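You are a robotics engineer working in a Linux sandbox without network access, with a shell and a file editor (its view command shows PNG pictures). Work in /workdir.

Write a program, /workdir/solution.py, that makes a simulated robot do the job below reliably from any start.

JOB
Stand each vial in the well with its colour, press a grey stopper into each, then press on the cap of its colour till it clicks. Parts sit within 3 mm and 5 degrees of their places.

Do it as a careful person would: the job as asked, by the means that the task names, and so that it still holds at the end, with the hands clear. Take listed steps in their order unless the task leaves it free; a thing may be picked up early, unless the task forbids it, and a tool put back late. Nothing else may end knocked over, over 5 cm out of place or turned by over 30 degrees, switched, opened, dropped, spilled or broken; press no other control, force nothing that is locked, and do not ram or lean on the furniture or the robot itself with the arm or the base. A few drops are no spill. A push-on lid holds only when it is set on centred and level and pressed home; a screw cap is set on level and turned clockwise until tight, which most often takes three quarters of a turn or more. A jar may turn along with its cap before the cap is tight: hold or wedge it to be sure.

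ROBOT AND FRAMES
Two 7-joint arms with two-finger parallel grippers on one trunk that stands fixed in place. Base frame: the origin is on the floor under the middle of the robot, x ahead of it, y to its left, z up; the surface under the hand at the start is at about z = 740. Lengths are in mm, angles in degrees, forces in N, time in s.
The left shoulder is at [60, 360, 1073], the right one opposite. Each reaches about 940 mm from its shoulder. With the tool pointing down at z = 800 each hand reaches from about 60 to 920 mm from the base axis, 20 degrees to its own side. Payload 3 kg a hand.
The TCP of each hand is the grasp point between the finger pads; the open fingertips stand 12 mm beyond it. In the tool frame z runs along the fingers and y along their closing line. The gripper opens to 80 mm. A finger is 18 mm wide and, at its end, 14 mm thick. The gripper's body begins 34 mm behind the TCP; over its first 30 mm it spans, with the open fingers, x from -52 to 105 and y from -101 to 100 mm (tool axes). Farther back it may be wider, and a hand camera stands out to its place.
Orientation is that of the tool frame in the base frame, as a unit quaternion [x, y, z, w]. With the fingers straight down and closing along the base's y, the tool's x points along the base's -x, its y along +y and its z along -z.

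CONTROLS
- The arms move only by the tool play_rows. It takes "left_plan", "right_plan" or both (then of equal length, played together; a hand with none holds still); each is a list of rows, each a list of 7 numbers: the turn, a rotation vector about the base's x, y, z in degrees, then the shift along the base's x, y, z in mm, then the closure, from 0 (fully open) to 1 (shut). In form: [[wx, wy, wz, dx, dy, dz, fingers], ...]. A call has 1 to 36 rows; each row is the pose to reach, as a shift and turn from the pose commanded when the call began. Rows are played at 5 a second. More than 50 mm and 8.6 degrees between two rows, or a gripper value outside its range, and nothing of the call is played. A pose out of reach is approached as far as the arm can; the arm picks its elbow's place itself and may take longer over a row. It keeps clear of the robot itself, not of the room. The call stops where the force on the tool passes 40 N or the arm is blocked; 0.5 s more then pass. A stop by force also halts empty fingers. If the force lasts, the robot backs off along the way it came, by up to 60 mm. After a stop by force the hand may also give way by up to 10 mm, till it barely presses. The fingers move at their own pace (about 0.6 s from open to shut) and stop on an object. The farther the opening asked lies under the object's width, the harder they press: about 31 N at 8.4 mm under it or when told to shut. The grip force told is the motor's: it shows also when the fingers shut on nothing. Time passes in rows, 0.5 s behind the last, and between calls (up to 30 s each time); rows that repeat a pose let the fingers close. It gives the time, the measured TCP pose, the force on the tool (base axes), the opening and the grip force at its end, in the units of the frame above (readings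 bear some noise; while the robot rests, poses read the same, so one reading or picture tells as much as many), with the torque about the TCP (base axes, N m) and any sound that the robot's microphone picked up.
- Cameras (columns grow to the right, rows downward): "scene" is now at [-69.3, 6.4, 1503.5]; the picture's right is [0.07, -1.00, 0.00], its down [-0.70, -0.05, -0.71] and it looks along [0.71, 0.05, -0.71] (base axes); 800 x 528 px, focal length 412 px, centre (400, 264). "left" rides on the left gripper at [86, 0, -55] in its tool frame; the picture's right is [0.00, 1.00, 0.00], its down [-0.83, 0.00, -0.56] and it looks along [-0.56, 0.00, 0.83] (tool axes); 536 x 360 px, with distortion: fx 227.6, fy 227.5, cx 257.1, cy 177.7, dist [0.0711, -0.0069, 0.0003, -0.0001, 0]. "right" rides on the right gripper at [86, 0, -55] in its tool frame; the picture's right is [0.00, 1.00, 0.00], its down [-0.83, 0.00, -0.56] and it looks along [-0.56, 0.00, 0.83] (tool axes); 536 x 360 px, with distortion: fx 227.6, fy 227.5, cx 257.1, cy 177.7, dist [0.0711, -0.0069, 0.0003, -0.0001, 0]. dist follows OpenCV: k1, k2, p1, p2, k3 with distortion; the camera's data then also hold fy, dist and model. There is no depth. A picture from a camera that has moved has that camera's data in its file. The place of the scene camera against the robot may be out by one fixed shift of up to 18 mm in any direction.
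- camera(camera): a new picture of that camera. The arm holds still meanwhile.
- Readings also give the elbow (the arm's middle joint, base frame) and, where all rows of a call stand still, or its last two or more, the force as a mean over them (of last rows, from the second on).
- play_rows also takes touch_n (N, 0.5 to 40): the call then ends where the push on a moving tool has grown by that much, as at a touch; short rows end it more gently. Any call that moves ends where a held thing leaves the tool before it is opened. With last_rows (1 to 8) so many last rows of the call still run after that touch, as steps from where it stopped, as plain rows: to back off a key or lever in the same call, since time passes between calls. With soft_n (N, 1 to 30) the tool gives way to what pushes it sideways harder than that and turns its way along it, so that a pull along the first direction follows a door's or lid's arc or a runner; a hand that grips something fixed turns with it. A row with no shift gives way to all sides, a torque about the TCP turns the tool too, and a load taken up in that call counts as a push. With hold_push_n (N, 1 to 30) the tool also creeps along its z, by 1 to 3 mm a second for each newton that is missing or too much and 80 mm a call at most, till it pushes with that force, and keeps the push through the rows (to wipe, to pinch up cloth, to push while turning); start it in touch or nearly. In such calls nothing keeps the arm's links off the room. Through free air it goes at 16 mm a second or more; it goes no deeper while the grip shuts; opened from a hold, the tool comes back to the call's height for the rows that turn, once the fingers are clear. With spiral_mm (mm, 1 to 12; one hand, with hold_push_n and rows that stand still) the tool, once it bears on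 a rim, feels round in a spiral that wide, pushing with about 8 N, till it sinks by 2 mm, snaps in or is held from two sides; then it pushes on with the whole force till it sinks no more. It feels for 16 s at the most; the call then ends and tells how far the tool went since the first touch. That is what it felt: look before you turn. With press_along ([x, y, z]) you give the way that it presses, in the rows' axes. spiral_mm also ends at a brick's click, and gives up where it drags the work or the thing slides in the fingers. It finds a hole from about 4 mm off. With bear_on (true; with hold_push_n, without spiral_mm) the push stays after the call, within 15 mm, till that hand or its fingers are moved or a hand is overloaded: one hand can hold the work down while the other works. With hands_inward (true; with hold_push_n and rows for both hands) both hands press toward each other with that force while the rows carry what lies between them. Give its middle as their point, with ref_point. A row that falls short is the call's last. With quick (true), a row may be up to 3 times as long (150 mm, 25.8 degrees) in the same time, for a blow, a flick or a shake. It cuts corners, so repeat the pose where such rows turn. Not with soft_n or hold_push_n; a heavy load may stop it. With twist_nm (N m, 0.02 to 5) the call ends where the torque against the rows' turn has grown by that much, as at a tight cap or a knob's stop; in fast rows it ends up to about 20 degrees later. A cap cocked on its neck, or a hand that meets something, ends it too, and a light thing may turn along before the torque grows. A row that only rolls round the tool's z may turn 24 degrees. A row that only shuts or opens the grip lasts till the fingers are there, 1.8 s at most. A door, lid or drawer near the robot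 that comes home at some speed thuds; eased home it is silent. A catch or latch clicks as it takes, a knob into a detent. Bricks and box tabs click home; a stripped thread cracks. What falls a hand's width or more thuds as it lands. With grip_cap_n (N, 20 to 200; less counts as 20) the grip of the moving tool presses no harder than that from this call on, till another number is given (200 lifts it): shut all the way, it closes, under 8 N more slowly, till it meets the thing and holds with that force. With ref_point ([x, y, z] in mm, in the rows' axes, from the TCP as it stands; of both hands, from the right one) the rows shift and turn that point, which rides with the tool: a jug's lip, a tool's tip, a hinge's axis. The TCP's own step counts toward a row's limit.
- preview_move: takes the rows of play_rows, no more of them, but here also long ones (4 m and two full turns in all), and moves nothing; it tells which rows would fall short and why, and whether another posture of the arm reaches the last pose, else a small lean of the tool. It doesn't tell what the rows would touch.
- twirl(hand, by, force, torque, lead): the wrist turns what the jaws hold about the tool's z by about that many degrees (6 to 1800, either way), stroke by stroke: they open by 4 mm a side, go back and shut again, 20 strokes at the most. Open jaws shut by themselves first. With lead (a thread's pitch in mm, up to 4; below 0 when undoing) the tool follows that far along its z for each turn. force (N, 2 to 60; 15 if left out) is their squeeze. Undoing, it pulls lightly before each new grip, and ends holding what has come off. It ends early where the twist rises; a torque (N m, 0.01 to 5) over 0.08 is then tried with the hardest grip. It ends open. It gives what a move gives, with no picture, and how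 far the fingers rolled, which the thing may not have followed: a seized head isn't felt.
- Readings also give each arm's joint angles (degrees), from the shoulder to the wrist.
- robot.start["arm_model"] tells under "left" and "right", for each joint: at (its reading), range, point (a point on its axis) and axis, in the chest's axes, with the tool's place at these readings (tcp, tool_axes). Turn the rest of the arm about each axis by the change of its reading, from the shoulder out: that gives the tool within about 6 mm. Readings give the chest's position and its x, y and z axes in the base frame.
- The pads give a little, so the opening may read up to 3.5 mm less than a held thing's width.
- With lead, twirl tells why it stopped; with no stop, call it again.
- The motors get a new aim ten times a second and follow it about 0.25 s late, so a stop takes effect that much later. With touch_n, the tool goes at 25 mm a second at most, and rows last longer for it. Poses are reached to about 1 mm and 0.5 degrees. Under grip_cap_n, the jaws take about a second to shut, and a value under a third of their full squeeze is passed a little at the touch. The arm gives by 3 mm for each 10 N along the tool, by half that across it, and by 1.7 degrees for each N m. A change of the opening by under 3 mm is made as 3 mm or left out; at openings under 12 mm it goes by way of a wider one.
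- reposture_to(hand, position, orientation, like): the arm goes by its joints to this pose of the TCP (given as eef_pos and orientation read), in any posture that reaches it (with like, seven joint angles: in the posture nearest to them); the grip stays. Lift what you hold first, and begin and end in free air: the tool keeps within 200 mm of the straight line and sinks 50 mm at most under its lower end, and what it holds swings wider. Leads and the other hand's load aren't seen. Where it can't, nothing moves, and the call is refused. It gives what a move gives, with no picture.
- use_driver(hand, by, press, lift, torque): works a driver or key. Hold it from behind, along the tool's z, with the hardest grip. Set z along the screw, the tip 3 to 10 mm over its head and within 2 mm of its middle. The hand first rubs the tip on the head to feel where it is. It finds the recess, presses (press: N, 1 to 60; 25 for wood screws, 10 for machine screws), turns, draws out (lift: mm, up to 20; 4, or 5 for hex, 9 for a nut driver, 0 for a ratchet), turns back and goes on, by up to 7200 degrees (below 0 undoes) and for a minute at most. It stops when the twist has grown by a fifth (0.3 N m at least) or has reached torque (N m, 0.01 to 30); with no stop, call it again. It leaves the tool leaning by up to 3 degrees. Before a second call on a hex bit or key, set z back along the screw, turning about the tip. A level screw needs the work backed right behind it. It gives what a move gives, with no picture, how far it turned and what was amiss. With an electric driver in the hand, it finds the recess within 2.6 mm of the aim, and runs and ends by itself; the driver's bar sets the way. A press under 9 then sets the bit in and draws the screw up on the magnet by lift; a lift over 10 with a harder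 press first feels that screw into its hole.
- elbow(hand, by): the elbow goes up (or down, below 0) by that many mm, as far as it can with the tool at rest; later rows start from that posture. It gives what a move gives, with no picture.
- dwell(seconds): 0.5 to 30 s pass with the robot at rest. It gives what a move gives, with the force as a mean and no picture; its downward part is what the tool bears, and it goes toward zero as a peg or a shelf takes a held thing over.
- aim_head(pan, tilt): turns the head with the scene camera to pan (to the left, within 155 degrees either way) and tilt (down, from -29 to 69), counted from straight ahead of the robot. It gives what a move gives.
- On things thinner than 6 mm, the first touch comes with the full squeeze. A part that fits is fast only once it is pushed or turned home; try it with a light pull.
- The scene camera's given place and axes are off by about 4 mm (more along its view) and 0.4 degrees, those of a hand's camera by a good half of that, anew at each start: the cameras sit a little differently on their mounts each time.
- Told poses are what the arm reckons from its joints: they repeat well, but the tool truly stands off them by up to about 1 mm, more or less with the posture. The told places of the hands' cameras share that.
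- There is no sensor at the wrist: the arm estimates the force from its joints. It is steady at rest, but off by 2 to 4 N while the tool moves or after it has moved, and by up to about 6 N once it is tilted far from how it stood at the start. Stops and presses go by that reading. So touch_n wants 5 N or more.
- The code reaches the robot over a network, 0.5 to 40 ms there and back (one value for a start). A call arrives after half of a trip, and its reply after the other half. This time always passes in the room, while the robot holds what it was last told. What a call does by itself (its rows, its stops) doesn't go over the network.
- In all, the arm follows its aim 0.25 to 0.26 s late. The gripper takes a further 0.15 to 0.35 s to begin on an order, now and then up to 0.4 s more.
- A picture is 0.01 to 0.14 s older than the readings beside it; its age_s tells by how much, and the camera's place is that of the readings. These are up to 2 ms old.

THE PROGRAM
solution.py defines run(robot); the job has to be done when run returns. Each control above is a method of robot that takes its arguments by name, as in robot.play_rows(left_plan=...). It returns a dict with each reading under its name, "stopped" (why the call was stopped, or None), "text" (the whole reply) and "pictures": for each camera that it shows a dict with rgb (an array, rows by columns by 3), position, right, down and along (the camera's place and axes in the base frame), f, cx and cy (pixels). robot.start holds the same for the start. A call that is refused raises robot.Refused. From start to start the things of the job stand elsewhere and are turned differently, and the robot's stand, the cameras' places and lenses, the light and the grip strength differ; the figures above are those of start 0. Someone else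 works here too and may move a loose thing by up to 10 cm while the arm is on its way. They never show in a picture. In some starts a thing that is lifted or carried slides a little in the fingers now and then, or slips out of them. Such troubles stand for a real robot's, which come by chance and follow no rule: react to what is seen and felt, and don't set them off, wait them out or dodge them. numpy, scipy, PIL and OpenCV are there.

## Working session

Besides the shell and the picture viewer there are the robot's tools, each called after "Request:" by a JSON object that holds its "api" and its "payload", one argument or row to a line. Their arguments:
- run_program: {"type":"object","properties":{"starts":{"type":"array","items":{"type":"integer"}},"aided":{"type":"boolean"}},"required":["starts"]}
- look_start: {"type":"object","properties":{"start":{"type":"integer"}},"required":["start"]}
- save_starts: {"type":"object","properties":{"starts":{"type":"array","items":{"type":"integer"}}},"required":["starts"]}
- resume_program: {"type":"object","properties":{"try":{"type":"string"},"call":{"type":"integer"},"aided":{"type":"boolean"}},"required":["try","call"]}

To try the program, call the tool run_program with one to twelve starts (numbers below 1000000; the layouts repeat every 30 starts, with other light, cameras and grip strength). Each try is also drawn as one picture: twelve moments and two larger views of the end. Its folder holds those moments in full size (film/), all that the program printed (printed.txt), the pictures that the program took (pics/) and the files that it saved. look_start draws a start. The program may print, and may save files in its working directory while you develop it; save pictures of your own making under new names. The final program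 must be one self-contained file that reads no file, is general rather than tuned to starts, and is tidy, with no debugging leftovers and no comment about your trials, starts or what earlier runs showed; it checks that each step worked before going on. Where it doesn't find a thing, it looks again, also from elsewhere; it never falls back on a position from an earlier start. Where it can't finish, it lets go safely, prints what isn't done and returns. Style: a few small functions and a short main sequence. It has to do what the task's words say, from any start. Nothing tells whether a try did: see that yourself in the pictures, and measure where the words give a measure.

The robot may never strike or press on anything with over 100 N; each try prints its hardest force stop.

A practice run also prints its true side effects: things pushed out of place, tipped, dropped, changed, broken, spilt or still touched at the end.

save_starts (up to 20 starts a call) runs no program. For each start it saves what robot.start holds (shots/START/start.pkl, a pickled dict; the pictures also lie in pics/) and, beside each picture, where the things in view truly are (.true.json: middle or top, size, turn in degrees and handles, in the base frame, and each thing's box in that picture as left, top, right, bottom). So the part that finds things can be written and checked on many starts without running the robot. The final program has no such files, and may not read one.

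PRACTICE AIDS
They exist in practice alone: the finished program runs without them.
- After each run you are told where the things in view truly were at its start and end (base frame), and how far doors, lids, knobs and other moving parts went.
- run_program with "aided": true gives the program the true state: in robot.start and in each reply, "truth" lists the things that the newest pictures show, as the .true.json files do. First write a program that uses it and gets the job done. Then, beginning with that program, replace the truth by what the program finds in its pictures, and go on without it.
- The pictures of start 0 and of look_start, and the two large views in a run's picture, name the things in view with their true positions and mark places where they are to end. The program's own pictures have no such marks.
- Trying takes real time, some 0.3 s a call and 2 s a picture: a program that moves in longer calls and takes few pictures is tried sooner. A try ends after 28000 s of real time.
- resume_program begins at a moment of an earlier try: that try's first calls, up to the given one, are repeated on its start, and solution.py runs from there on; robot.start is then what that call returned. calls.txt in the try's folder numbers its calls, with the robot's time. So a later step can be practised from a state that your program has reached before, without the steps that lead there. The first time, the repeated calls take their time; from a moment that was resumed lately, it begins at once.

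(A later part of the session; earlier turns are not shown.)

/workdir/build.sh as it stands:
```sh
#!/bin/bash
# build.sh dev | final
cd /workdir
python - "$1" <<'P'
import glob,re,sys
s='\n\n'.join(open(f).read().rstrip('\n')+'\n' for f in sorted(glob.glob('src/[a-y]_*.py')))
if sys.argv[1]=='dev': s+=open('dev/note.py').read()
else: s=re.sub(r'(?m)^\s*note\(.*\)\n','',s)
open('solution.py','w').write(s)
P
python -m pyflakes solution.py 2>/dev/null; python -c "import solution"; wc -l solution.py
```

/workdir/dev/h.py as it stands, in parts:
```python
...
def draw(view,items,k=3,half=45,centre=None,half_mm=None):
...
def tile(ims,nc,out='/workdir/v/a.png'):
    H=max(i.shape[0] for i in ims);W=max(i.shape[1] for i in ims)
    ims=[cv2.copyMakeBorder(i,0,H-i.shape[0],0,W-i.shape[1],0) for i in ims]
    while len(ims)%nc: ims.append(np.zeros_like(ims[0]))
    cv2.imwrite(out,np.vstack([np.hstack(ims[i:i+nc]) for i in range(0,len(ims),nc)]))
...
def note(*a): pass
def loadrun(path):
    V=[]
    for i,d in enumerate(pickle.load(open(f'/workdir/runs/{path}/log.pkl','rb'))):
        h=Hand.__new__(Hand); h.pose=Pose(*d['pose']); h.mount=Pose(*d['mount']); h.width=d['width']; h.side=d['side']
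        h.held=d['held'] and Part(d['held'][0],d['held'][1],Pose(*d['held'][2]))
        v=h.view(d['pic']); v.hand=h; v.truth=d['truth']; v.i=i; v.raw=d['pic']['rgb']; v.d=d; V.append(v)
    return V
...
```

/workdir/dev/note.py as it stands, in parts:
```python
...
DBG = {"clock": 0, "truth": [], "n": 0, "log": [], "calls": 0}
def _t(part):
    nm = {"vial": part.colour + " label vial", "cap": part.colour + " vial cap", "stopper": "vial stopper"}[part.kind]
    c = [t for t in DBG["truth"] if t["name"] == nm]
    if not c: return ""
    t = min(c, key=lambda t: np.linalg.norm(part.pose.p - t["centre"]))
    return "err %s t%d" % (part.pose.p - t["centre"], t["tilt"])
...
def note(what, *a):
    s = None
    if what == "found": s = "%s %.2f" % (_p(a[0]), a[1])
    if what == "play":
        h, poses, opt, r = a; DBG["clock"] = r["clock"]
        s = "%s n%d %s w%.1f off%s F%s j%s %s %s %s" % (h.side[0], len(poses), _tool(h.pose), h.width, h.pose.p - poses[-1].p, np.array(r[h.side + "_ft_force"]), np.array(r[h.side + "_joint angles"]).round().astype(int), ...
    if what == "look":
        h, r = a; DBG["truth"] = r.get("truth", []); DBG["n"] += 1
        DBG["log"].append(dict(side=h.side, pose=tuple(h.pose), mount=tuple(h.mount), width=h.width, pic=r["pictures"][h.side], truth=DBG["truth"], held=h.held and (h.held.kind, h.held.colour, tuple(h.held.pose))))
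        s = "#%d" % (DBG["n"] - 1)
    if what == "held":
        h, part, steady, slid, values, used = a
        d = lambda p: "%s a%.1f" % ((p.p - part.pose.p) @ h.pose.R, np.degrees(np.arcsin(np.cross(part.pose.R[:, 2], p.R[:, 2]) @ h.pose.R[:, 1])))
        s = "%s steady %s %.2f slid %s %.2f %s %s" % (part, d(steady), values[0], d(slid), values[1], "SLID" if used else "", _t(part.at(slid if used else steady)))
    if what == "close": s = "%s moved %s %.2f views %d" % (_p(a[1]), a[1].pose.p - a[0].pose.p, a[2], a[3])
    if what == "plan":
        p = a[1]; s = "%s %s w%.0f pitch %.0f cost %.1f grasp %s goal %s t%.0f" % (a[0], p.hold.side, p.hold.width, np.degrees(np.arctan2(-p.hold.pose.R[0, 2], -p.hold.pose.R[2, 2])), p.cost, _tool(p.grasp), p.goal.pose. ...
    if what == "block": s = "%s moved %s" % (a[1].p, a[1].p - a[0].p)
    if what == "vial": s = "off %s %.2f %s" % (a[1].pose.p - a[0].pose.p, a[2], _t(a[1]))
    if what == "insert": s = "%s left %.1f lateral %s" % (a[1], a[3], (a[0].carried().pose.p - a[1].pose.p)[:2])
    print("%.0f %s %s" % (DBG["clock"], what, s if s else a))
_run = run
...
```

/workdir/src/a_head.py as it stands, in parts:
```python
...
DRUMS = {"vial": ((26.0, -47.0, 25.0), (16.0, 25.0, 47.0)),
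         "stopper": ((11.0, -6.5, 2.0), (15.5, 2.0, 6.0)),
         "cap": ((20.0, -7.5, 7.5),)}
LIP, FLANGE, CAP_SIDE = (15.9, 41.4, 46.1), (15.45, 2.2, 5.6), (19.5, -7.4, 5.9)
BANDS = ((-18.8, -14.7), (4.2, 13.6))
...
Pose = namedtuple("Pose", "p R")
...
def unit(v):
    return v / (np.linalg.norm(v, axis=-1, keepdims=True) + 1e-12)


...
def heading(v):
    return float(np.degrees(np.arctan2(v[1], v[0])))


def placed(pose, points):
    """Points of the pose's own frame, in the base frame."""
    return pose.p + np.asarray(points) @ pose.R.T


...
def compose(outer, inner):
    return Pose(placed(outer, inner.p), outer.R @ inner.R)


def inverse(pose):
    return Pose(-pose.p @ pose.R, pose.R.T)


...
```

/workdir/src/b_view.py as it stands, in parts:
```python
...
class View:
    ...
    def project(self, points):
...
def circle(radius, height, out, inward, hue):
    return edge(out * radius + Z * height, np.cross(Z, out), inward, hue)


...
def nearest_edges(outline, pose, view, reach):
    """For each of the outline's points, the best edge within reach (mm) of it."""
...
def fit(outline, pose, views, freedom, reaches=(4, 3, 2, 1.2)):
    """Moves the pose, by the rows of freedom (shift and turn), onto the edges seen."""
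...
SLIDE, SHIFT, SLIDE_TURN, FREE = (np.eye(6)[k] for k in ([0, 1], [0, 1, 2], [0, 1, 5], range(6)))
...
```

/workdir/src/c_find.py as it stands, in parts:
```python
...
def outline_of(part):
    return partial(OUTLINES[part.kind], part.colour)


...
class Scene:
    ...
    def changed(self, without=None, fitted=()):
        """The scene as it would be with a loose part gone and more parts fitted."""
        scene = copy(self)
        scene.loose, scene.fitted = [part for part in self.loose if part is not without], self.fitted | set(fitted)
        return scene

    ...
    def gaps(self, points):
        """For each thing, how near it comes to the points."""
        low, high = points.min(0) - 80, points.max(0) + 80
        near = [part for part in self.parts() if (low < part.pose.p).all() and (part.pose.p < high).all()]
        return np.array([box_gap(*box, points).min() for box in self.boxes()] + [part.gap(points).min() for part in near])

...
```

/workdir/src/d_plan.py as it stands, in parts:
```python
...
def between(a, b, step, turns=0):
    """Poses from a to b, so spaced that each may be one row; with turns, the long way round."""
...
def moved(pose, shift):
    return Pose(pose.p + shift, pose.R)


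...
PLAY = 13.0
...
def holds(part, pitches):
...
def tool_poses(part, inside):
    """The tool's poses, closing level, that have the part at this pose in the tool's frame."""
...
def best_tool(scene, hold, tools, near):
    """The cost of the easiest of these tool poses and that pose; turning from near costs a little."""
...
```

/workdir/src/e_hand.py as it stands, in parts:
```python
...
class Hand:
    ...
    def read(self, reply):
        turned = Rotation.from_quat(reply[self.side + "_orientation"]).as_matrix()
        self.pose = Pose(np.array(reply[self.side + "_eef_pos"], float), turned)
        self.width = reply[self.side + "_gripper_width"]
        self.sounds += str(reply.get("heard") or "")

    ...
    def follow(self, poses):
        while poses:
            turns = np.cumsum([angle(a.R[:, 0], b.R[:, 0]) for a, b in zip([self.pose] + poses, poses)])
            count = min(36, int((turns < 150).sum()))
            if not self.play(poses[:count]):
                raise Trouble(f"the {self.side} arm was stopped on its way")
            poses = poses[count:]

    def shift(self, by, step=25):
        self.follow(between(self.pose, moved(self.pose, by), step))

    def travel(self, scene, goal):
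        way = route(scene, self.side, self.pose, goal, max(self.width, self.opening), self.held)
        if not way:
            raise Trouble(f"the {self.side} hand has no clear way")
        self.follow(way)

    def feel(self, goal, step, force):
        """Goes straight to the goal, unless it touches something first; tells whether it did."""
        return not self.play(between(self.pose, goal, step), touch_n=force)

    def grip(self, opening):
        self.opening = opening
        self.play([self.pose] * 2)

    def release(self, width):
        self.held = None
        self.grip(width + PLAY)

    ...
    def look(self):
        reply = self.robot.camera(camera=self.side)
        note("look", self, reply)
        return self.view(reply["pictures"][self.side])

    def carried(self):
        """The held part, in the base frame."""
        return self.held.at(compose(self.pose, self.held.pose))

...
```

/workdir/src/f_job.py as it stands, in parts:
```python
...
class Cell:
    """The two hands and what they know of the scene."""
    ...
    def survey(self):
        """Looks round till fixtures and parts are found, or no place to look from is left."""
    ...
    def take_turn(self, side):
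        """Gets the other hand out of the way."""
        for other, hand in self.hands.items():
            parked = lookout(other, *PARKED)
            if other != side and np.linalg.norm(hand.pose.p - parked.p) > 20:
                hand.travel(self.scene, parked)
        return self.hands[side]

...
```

```bash
cd /workdir
cat > dev/exp1.py <<'E'

def run(robot):
    cell = Cell(robot); cell.survey(); S = cell.scene
    def tr(part): return _t(part)
    for kind in ("cap", "stopper"):
        parts = [p for p in S.loose if p.kind == kind and p.tilt < 5]
        part = max(parts, key=lambda p: min(S.changed(without=p).gaps(p.pose.p[None] + Z * 10)[2:].min(), 90) - 0.1 * p.pose.p[0])
        side = "left" if part.pose.p[1] > 0 else "right"
        hand = cell.take_turn(side)
        for pitch in ((10, 0, 10, 20, 30, -10, -30, 10) if kind == "cap" else (10, 30, -30, 20)):
            try:
                hold = next(h for h in holds(part, [pitch]) if h.side == side)
                _, tool = best_tool(S.changed(without=part), hold, tool_poses(part, hold.pose), hand.pose)
                if not tool: print("EXP no tool", pitch); continue
                hand.opening = hold.width + PLAY
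                hand.travel(S, moved(tool, Z * 70))
                v = hand.look(); part.pose = fit(outline_of(part), part.pose, [v], SLIDE, (6, 4, 2, 1.2))
                _, tool = best_tool(S.changed(without=part), hold, tool_poses(part, hold.pose), hand.pose)
                hand.follow([moved(tool, Z * 45), moved(tool, Z * 20)]); hand.feel(tool, 5, 9); hand.grip(0); w = hand.width
                at = hand.pose
                hand.held = part.at(compose(inverse(hand.pose), compose(tool, hold.pose)))
                hand.shift(Z * 100, 20); hand.shift(Y * 40, 20); hand.shift(-Y * 40, 20); hand.look()
                print("EXP", kind, pitch, "held", w, hand.width, at.p[2] - tool.p[2], tr(hand.carried()))
                hand.follow(between(hand.pose, moved(at, Z * 8), 25)); hand.feel(at, 3, 7); hand.release(hold.width)
            except Trouble as t:
                print("EXP", kind, pitch, "TROUBLE", t, w, hand.pose.p[2] - at.p[2]); hand.opening = 60
            hand.shift(Z * (850 - hand.pose.p[2]))
        r = robot.elbow(hand=side, by=150); print("EXP elbow", r[side + "_joint angles"], r[side + "_elbow"], r["text"][:200]); hand.read(r)
E
python - <<'E'
s=open('/workdir/dev/note.py').read()
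s=s.replace('''    print("%.0f %s %s" % (DBG["clock"], what, s if s else a))''','''    LOG.write("%.0f %s %s\\n" % (DBG["clock"], what, s if s else a)); LOG.flush()''')
s=s.replace('def _t(part):','''class _Log:
    f = None
    def write(self, s):
        self.f = self.f or open("notes.txt", "w"); self.f.write(s)
    def flush(self): self.f.flush()
LOG = _Log()
_print = print
def print(*a):
    _print("%.0f" % DBG["clock"], *a); LOG.write("%.0f PRINT %s\\n" % (DBG["clock"], " ".join(map(str, a)))); LOG.flush()
def _t(part):''')
open('/workdir/dev/note.py','w').write(s)
s=open('/workdir/build.sh').read()
s=s.replace('python - "$1"','python - "$1" "$2"').replace("if sys.argv[1]=='dev': s+=","if sys.argv[2]: s+=open(sys.argv[2]).read()\nif sys.argv[1]=='dev': s+=")
open('/workdir/build.sh','w').write(s)
E
./build.sh dev dev/exp1.py
```

```text
1261 solution.py
```

Request:
{"api": "run_program", "payload": {
  "starts": [5,37,45,56],
  "aided": true
}}

```text
start 5: the program ran to its end; ended at 177 s after 130 calls; force stops 0; side effects: none; picture: runs/011_start5/film.png
truly, at the start (base frame, mm): capping block middle [623.0, 142.0, 763.0], turned 95.0 degrees; red label vial middle [748.0, -8.0, 796.0], turned -17.0 degrees; green label vial middle [592.0, 419.0, 796.0], turned -114.0 degrees; blue label vial middle [702.0, 362.0, 796.0], turned 74.0 degrees; vial stopper middle [573.0, -67.0, 755.0], turned 109.0 degrees; vial stopper middle [637.0, -166.0, 755.0], turned 0.0 degrees; vial stopper middle [710.0, -280.0, 755.0], turned -174.0 degrees; red vial cap middle [615.0, -228.0, 756.0], turned -81.0 degrees; green vial cap middle [742.0, 86.0, 756.0], turned 45.0 degrees; blue vial cap middle [692.0, -159.0, 756.0], turned 15.0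 degrees; vial kit board middle [614.0, 87.0, 744.0], turned -93.0 degrees
truly, at the end (base frame, mm): capping block middle [623.0, 142.0, 763.0], turned 95.0 degrees; red label vial middle [748.0, -8.0, 796.0], turned -17.0 degrees; green label vial middle [592.0, 419.0, 796.0], turned -114.0 degrees; blue label vial middle [702.0, 362.0, 796.0], turned 74.0 degrees; vial stopper middle [573.0, -67.0, 755.0], turned 110.0 degrees; vial stopper middle [637.0, -166.0, 755.0], turned 0.0 degrees; vial stopper middle [710.0, -280.0, 755.0], turned -174.0 degrees; red vial cap middle [615.0, -228.0, 756.0], turned -81.0 degrees; green vial cap middle [741.0, 87.0, 756.0], turned 45.0 degrees; blue vial cap middle [692.0, -159.0, 756.0], turned 15.0 degrees; vial kit board middle [614.0, 87.0, 744.0], turned -93.0 degrees; vial leaflet middle [902.0, 119.0, 873.0], turned -88.0 degrees
29 EXP cap 10 held 37.8 37.8 -0.47748818575132645 err [ 0.4  1.4 -0.7] t0
45 EXP cap 0 held 37.8 37.8 1.2999999999999545 err [ 0.8  1.1 -0.9] t1
60 EXP cap 10 held 37.4 37.4 -0.5774881857513492 err [-0.1  0.4 -0.1] t0
65 EXP no tool 20
65 EXP no tool 30
78 EXP cap -10 held 38.9 38.9 0.32251181424862807 err [ 0.1  1.1 -0.7] t1
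82 EXP no tool -30
95 EXP cap 10 held 37.4 37.4 -0.47748818575132645 err [ 1.5  0.1 -0.1] t0
100 EXP elbow [14.9, 43.7, 7.8, 90.8, -5.9, 35.9, -5.5] [324.9, 277.9, 1244.8] clock: 101.2
left_eef_pos: [739.7, 87.2, 848.8]
left_orientation: [0.259, 0.962, -0.025, 0.085]
left_ft_force: [-0.6, -1.2, 1.5]
left_wrist_torque: [0.17, -0.04, 0.02]
left_gripper_width: 52.6
left_gr
122 EXP stopper 10 held 28.1 28.1 -0.47748818575132645 err [-0.6  0.7  0.3] t0
137 EXP stopper 30 held 28.1 28.1 0.3344900738297838 err [-1.4  0.7 -0.5] t0
154 EXP stopper -30 held 28.1 28.1 -0.365509926170148 err [0.8 0.2 0.5] t0
171 EXP stopper 20 held 28.1 28.1 -0.1424312635191427 err [-0.7  0.3 -0.3] t0
176 EXP elbow [25.5, 30.8, 0.4, 108.2, 19.5, 54.2, -137.3] [270.2, -259.1, 1302.1] clock: 176.8
left_eef_pos: [400.6, 500.2, 1040.9]
left_orientation: [-0.001, 1.0, -0.002, -0.001]
left_ft_force: [-0.7, 0.0, 2.1]
left_wrist_torque: [-0.06, -0.17, -0.04]
left_gripper_width: 52.6
left

start 37: the program ran to its end; ended at 199 s after 144 calls; force stops 0; side effects: none; picture: runs/011_start37/film.png
truly, at the start (base frame, mm): capping block middle [690.0, 69.0, 763.0], turned -94.0 degrees; red label vial middle [817.0, 228.0, 796.0], turned 79.0 degrees; green label vial middle [673.0, 312.0, 796.0], turned 179.0 degrees; blue label vial middle [805.0, 418.0, 796.0], turned -7.0 degrees; vial stopper middle [721.0, -256.0, 755.0], turned 100.0 degrees; vial stopper middle [647.0, -268.0, 755.0], turned -54.0 degrees; vial stopper middle [776.0, -169.0, 755.0], turned 88.0 degrees; red vial cap middle [792.0, -300.0, 756.0], turned -31.0 degrees; green vial cap middle [795.0, 13.0, 756.0], turned 49.0 degrees; blue vial cap middle [718.0, -175.0, 756.0], turned -94.0 degrees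; vial kit board middle [690.0, 69.0, 744.0], turned -94.0 degrees
truly, at the end (base frame, mm): capping block middle [690.0, 69.0, 763.0], turned -94.0 degrees; red label vial middle [817.0, 228.0, 796.0], turned 79.0 degrees; green label vial middle [673.0, 312.0, 796.0], turned 179.0 degrees; blue label vial middle [805.0, 418.0, 796.0], turned -7.0 degrees; vial stopper middle [721.0, -256.0, 755.0], turned 100.0 degrees; vial stopper middle [646.0, -266.0, 755.0], turned -54.0 degrees; vial stopper middle [776.0, -169.0, 755.0], turned 88.0 degrees; red vial cap middle [792.0, -300.0, 756.0], turned -31.0 degrees; green vial cap middle [795.0, 14.0, 756.0], turned 49.0 degrees; blue vial cap middle [718.0, -175.0, 756.0], turned -94.0 degrees; vial kit board middle [690.0, 69.0, 744.0], turned -94.0 degrees
29 EXP cap 10 held 38.5 38.5 -0.6774881857513719 err [-0.9 -0.5 -0.5] t0
34 EXP no tool 0
44 EXP cap 10 held 38.5 38.5 -0.8774881857513037 err [-0.1 -0.3 -0.2] t1
61 EXP cap 20 held 38.5 38.5 -0.54243126351912 err [ 0.6 -0.9 -0.1] t0
66 EXP no tool 30
79 EXP cap -10 held 37.8 37.8 0.7225118142486053 err [-0.  -0.5 -1.1] t1
101 EXP cap -30 held 37.7 37.7 0.03449007382982927 err [ 0.2  0.7 -1.1] t0
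119 EXP cap 10 held 38.5 38.5 -0.6774881857513719 err [ 1.1 -1.  -0.2] t1
124 EXP elbow [20.8, 60.7, 8.0, 59.3, -11.0, 50.8, 15.4] [351.1, 237.0, 1157.0] clock: 124.8
left_eef_pos: [794.5, 13.9, 849.9]
left_orientation: [0.129, 0.988, -0.012, 0.087]
left_ft_force: [0.3, 1.2, -0.6]
left_wrist_torque: [-0.11, -0.06, 0.03]
left_gripper_width: 52.5
left_gr
144 EXP stopper 10 held 27.9 27.9 -0.7774881857513947 err [-0.5  1.4 -0.2] t0
160 EXP stopper 30 held 27.9 27.9 -0.7655099261702389 err [-0.6  0.  -0.4] t0
177 EXP stopper -30 held 27.7 27.7 -0.365509926170148 err [0.6 1.2 0.5] t0
193 EXP stopper 20 held 27.8 27.8 -0.24243126351916544 err [ 0.9  1.5 -0.1] t0
198 EXP elbow [10.7, 30.2, -6.2, 109.7, 27.4, 52.4, -133.9] [286.8, -326.1, 1304.8] clock: 198.8
left_eef_pos: [400.5, 500.4, 1040.0]
left_orientation: [0.0, 1.0, 0.001, -0.001]
left_ft_force: [-0.9, 1.2, 1.8]
left_wrist_torque: [-0.19, -0.07, 0.16]
left_gripper_width: 52.5
left_grip

start 45: the program ran to its end; ended at 209 s after 156 calls; force stops 0; side effects: none; picture: runs/011_start45/film.png
truly, at the start (base frame, mm): capping block middle [637.0, -23.0, 763.0], turned 124.0 degrees; red label vial middle [657.0, 223.0, 796.0], turned -68.0 degrees; green label vial middle [596.0, 393.0, 796.0], turned -59.0 degrees; blue label vial middle [732.0, 323.0, 796.0], turned -30.0 degrees; vial stopper middle [634.0, -237.0, 755.0], turned 96.0 degrees; vial stopper middle [645.0, -323.0, 755.0], turned 44.0 degrees; vial stopper middle [584.0, -319.0, 755.0], turned -4.0 degrees; red vial cap middle [724.0, -262.0, 756.0], turned -66.0 degrees; green vial cap middle [764.0, 160.0, 756.0], turned 88.0 degrees; blue vial cap middle [686.0, -204.0, 756.0], turned -89.0 degrees; vial kit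 board middle [639.0, 37.0, 744.0], turned -89.0 degrees
truly, at the end (base frame, mm): capping block middle [637.0, -23.0, 763.0], turned 124.0 degrees; red label vial middle [657.0, 223.0, 796.0], turned -68.0 degrees; green label vial middle [596.0, 393.0, 796.0], turned -59.0 degrees; blue label vial middle [732.0, 323.0, 796.0], turned -30.0 degrees; vial stopper middle [634.0, -237.0, 755.0], turned 96.0 degrees; vial stopper middle [645.0, -323.0, 755.0], turned 44.0 degrees; vial stopper middle [586.0, -318.0, 755.0], turned -4.0 degrees; red vial cap middle [724.0, -262.0, 756.0], turned -66.0 degrees; green vial cap middle [759.0, 164.0, 756.0], turned 89.0 degrees; blue vial cap middle [686.0, -204.0, 756.0], turned -89.0 degrees; vial kit board middle [639.0, 37.0, 744.0], turned -89.0 degrees
28 EXP cap 10 held 37.8 37.8 -0.9774881857513265 err [-0.5 -0.  -0.6] t1
43 EXP cap 0 held 37.8 37.8 -0.40000000000009095 err [-0.5 -0.5 -0.2] t0
58 EXP cap 10 held 37.8 37.8 -0.6774881857513719 err [ 0.7 -0.2 -0.5] t1
76 EXP cap 20 held 38.6 38.6 -0.9424312635190972 err [-0.  -0.3 -0.6] t0
81 EXP no tool 30
93 EXP cap -10 held 38.6 38.6 -0.3774881857513037 err [-0.2 -1.2 -0.9] t0
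112 EXP cap -30 held 37.5 37.5 0.43449007382980653 err [ 0.2 -1.4 -0.3] t1
129 EXP cap 10 held 38.6 38.6 -0.3774881857513037 err [-0.2  0.  -0.4] t0
134 EXP elbow [2.0, 44.2, 15.0, 90.4, -5.2, 39.3, -44.1] [337.1, 329.1, 1244.1] clock: 134.5
left_eef_pos: [758.3, 164.0, 849.5]
left_orientation: [0.498, 0.862, -0.04, 0.078]
left_ft_force: [-0.9, -0.3, -0.5]
left_wrist_torque: [-0.13, -0.06, -0.11]
left_gripper_width: 52.6
left
153 EXP stopper 10 held 28.0 28.0 -0.27748818575139467 err [-0.1 -0.3 -0.2] t0
168 EXP stopper 30 held 28.0 28.0 -0.26550992617023894 err [-0.4 -0.  -0.8] t0
186 EXP stopper -30 held 28.0 28.0 0.7344900738297611 err [ 0.3 -0.1 -0.3] t3
203 EXP stopper 20 held 28.0 27.7 0.25756873648083456 err [-0.8  0.2 -1.1] t3
208 EXP elbow [12.6, 22.3, -12.5, 123.3, 30.0, 49.2, -142.2] [254.1, -334.9, 1334.9] clock: 209.0
left_eef_pos: [400.1, 499.8, 1039.6]
left_orientation: [0.002, 1.0, 0.0, -0.002]
left_ft_force: [0.0, 0.1, 0.8]
left_wrist_torque: [-0.02, -0.13, -0.11]
left_gripper_width: 52.6
left_grip

start 56: the program ran to its end; ended at 182 s after 142 calls; force stops 0; side effects: none; picture: runs/011_start56/film.png
truly, at the start (base frame, mm): capping block middle [693.0, -124.0, 763.0], turned -50.0 degrees; red label vial middle [762.0, 61.0, 796.0], turned -126.0 degrees; green label vial middle [647.0, 143.0, 796.0], turned 57.0 degrees; blue label vial middle [744.0, 238.0, 796.0], turned 23.0 degrees; vial stopper middle [708.0, -452.0, 755.0], turned -170.0 degrees; vial stopper middle [703.0, -384.0, 755.0], turned 179.0 degrees; vial stopper middle [794.0, -357.0, 755.0], turned 165.0 degrees; red vial cap middle [776.0, -447.0, 756.0], turned -55.0 degrees; green vial cap middle [750.0, -285.0, 756.0], turned 2.0 degrees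; blue vial cap middle [647.0, -283.0, 756.0], turned -5.0 degrees; vial kit board middle [679.0, -109.0, 744.0], turned -91.0 degrees
truly, at the end (base frame, mm): capping block middle [693.0, -124.0, 763.0], turned -50.0 degrees; red label vial middle [762.0, 61.0, 796.0], turned -126.0 degrees; green label vial middle [647.0, 143.0, 796.0], turned 57.0 degrees; blue label vial middle [744.0, 238.0, 796.0], turned 23.0 degrees; vial stopper middle [708.0, -452.0, 755.0], turned -170.0 degrees; vial stopper middle [703.0, -384.0, 755.0], turned 179.0 degrees; vial stopper middle [793.0, -357.0, 755.0], turned 165.0 degrees; red vial cap middle [776.0, -447.0, 756.0], turned -55.0 degrees; green vial cap middle [750.0, -285.0, 756.0], turned 2.0 degrees; blue vial cap middle [646.0, -281.0, 756.0], turned -4.0 degrees; vial leaflet middle [982.0, -160.0, 873.0], turned -90.0 degrees; vial kit board middle [679.0, -109.0, 744.0], turned -91.0 degrees
32 EXP cap 10 held 38.1 38.1 0.022511814248673545 err [-0.6  0.5 -1.6] t2
47 EXP cap 0 held 37.9 37.9 -0.7000000000000455 err [ 0.8  0.7 -1.1] t1
62 EXP cap 10 held 37.8 37.8 0.4225118142486508 err [ 0.1 -0.6 -1.3] t0
76 EXP cap 20 held 38.5 38.5 -0.24243126351916544 err [-0.2 -0.1 -0.4] t1
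81 EXP no tool 30
93 EXP cap -10 held 38.5 38.5 -0.3774881857513037 err [ 1.6  1.3 -0.6] t1
107 EXP cap -30 held 38.5 38.5 -0.5655099261701935 err [ 1.9  0.1 -1.1] t1
124 EXP cap 10 held 37.9 37.9 0.22251181424860533 err [ 0.   0.2 -0.5] t0
129 EXP elbow [-8.6, 29.2, 15.3, 113.1, 0.9, 44.9, -130.2] [284.0, -372.0, 1310.0] clock: 130.0
left_eef_pos: [400.4, 499.7, 1039.9]
left_orientation: [0.002, 1.0, 0.001, -0.001]
left_ft_force: [0.6, -1.7, 0.9]
left_wrist_torque: [0.06, 0.27, 0.1]
left_gripper_width: 80.0
left_gripp
142 EXP stopper 10 held 27.9 27.9 -0.5774881857513492 err [1.9 1.8 0.6] t0
147 EXP no tool 30
159 EXP stopper -30 held 27.9 27.9 -0.5655099261701935 err [ 0.9 -0.4 -0.5] t0
175 EXP stopper 20 held 28.1 27.9 0.1575687364809255 err [ 0.6  0.1 -0.6] t0
181 EXP elbow [-12.0, 47.2, 11.3, 83.5, 15.4, 47.5, -89.7] [344.1, -403.9, 1228.2] clock: 181.6
left_eef_pos: [400.5, 499.8, 1039.8]
left_orientation: [0.002, 1.0, 0.001, -0.001]
left_ft_force: [-0.3, -0.7, 1.5]
left_wrist_torque: [0.16, 0.12, 0.09]
left_gripper_width: 80.0
left_gri
```

```bash
cd /workdir
python - <<'E'
import re
def sub(f,a,b,n=1):
    s=open(f).read(); assert a in s,(f,a); open(f,'w').write(s.replace(a,b) if n==0 else s.replace(a,b,n))
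sub('src/a_head.py','"stopper": ((11.0, -6.5, 2.0), (15.5, 2.0, 6.0)),','"stopper": ((10.3, -6.5, 2.0), (15.5, 2.0, 6.0)),')
sub('src/a_head.py','LIP, FLANGE, CAP_SIDE = (15.9, 41.4, 46.1), (15.45, 2.2, 5.6), (19.5, -7.4, 5.9)','LIP, FLANGE, CAP_SIDE, CAP_TOP = (15.9, 41.4, 46.1), (15.3, 1.9, 5.9), (19.5, -7.4, 5.9), (18.2, 7.3)')
E
cat > t28.py <<'E'
exec(open('dev/h.py').read())
# cap chamfer calibration from held views
VV=[v for r in ['010_start5']+['011_start%d'%s for s in (5,37,45,56)] for v in loadrun(r) if v.hand.held and v.hand.held.kind=='cap']
print(len(VV))
def circ(r,z,a0,a1,n,eye,hue,inw=None):
    a=np.radians(heading(eye)+np.linspace(a0,a1,n)); out=np.c_[np.cos(a),np.sin(a),0*a]
    return circle(r,z,out,-out if inw is None else inw,hue)
A={'far':(125,235),'top':(-55,55),'foot':(-65,65)}
items=[(v,v.hand.carried().pose) for v in VV]
x=np.r_[18.4,7.3,18.4,7.3,19.5,-7.4,np.zeros(3*len(items))]
def unpack(x):
    return {k:(x[2*j],x[2*j+1]) for j,k in enumerate(A)},[Pose(p.p+v.hand.pose.R@x[6+3*j:9+3*j],p.R) for j,(v,p) in enumerate(items)]
for it in range(3):
    S,P=unpack(x); obs=[]
    for j,(v,_) in enumerate(items):
        for k in A:
            c=v.hand.held.colour
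            pts,found,nrm,w=nearest_edges(lambda eye:circ(*S[k],*A[k],15,eye,'any' if k=='top' else c, Z if k=='foot' else None),P[j],v,2 if it==0 else 0.8)
            obs.append((j,v,k,unit(pts*[1,1,0]),found,nrm,w*(k!='top' or it>0)))
    def res(x):
        S,P=unpack(x); out=[]
        for j,v,k,o,f,n,w in obs: out.append(((v.project(placed(P[j],o*S[k][0]+Z*S[k][1]))-f)*n).sum(1)*np.sqrt(w))
        out+= [x[6:]/0.6*0.4,(x[2:4]-x[:2])*.5]
        return np.concatenate(out)
    x=least_squares(res,x,loss='soft_l1',f_scale=.3).x
    print(x[:6],np.median(np.abs(res(x))))
print(x[6:].reshape(-1,3).mean(0),x[6:].reshape(-1,3).std(0))
S,P=unpack(x)
tile([draw(v,[(lambda eye:np.vstack([circ(*S[k],*A[k],15,eye,'any') for k in A]),P[j])],k=3,half=52) for j,(v,_) in enumerate(items)][3:15],4)
E
python t28.py
```

```text
28
[18.    7.7  18.    7.7  19.26 -7.07] 0.06725527024931988
[17.98  7.72 17.85  7.57 19.33 -7.  ] 0.1569583706364212
[17.96  7.74 17.85  7.57 19.33 -7.  ] 0.15968116285113643
[ 0.12 -0.01 -0.02] [0.8  0.39 0.74]
```

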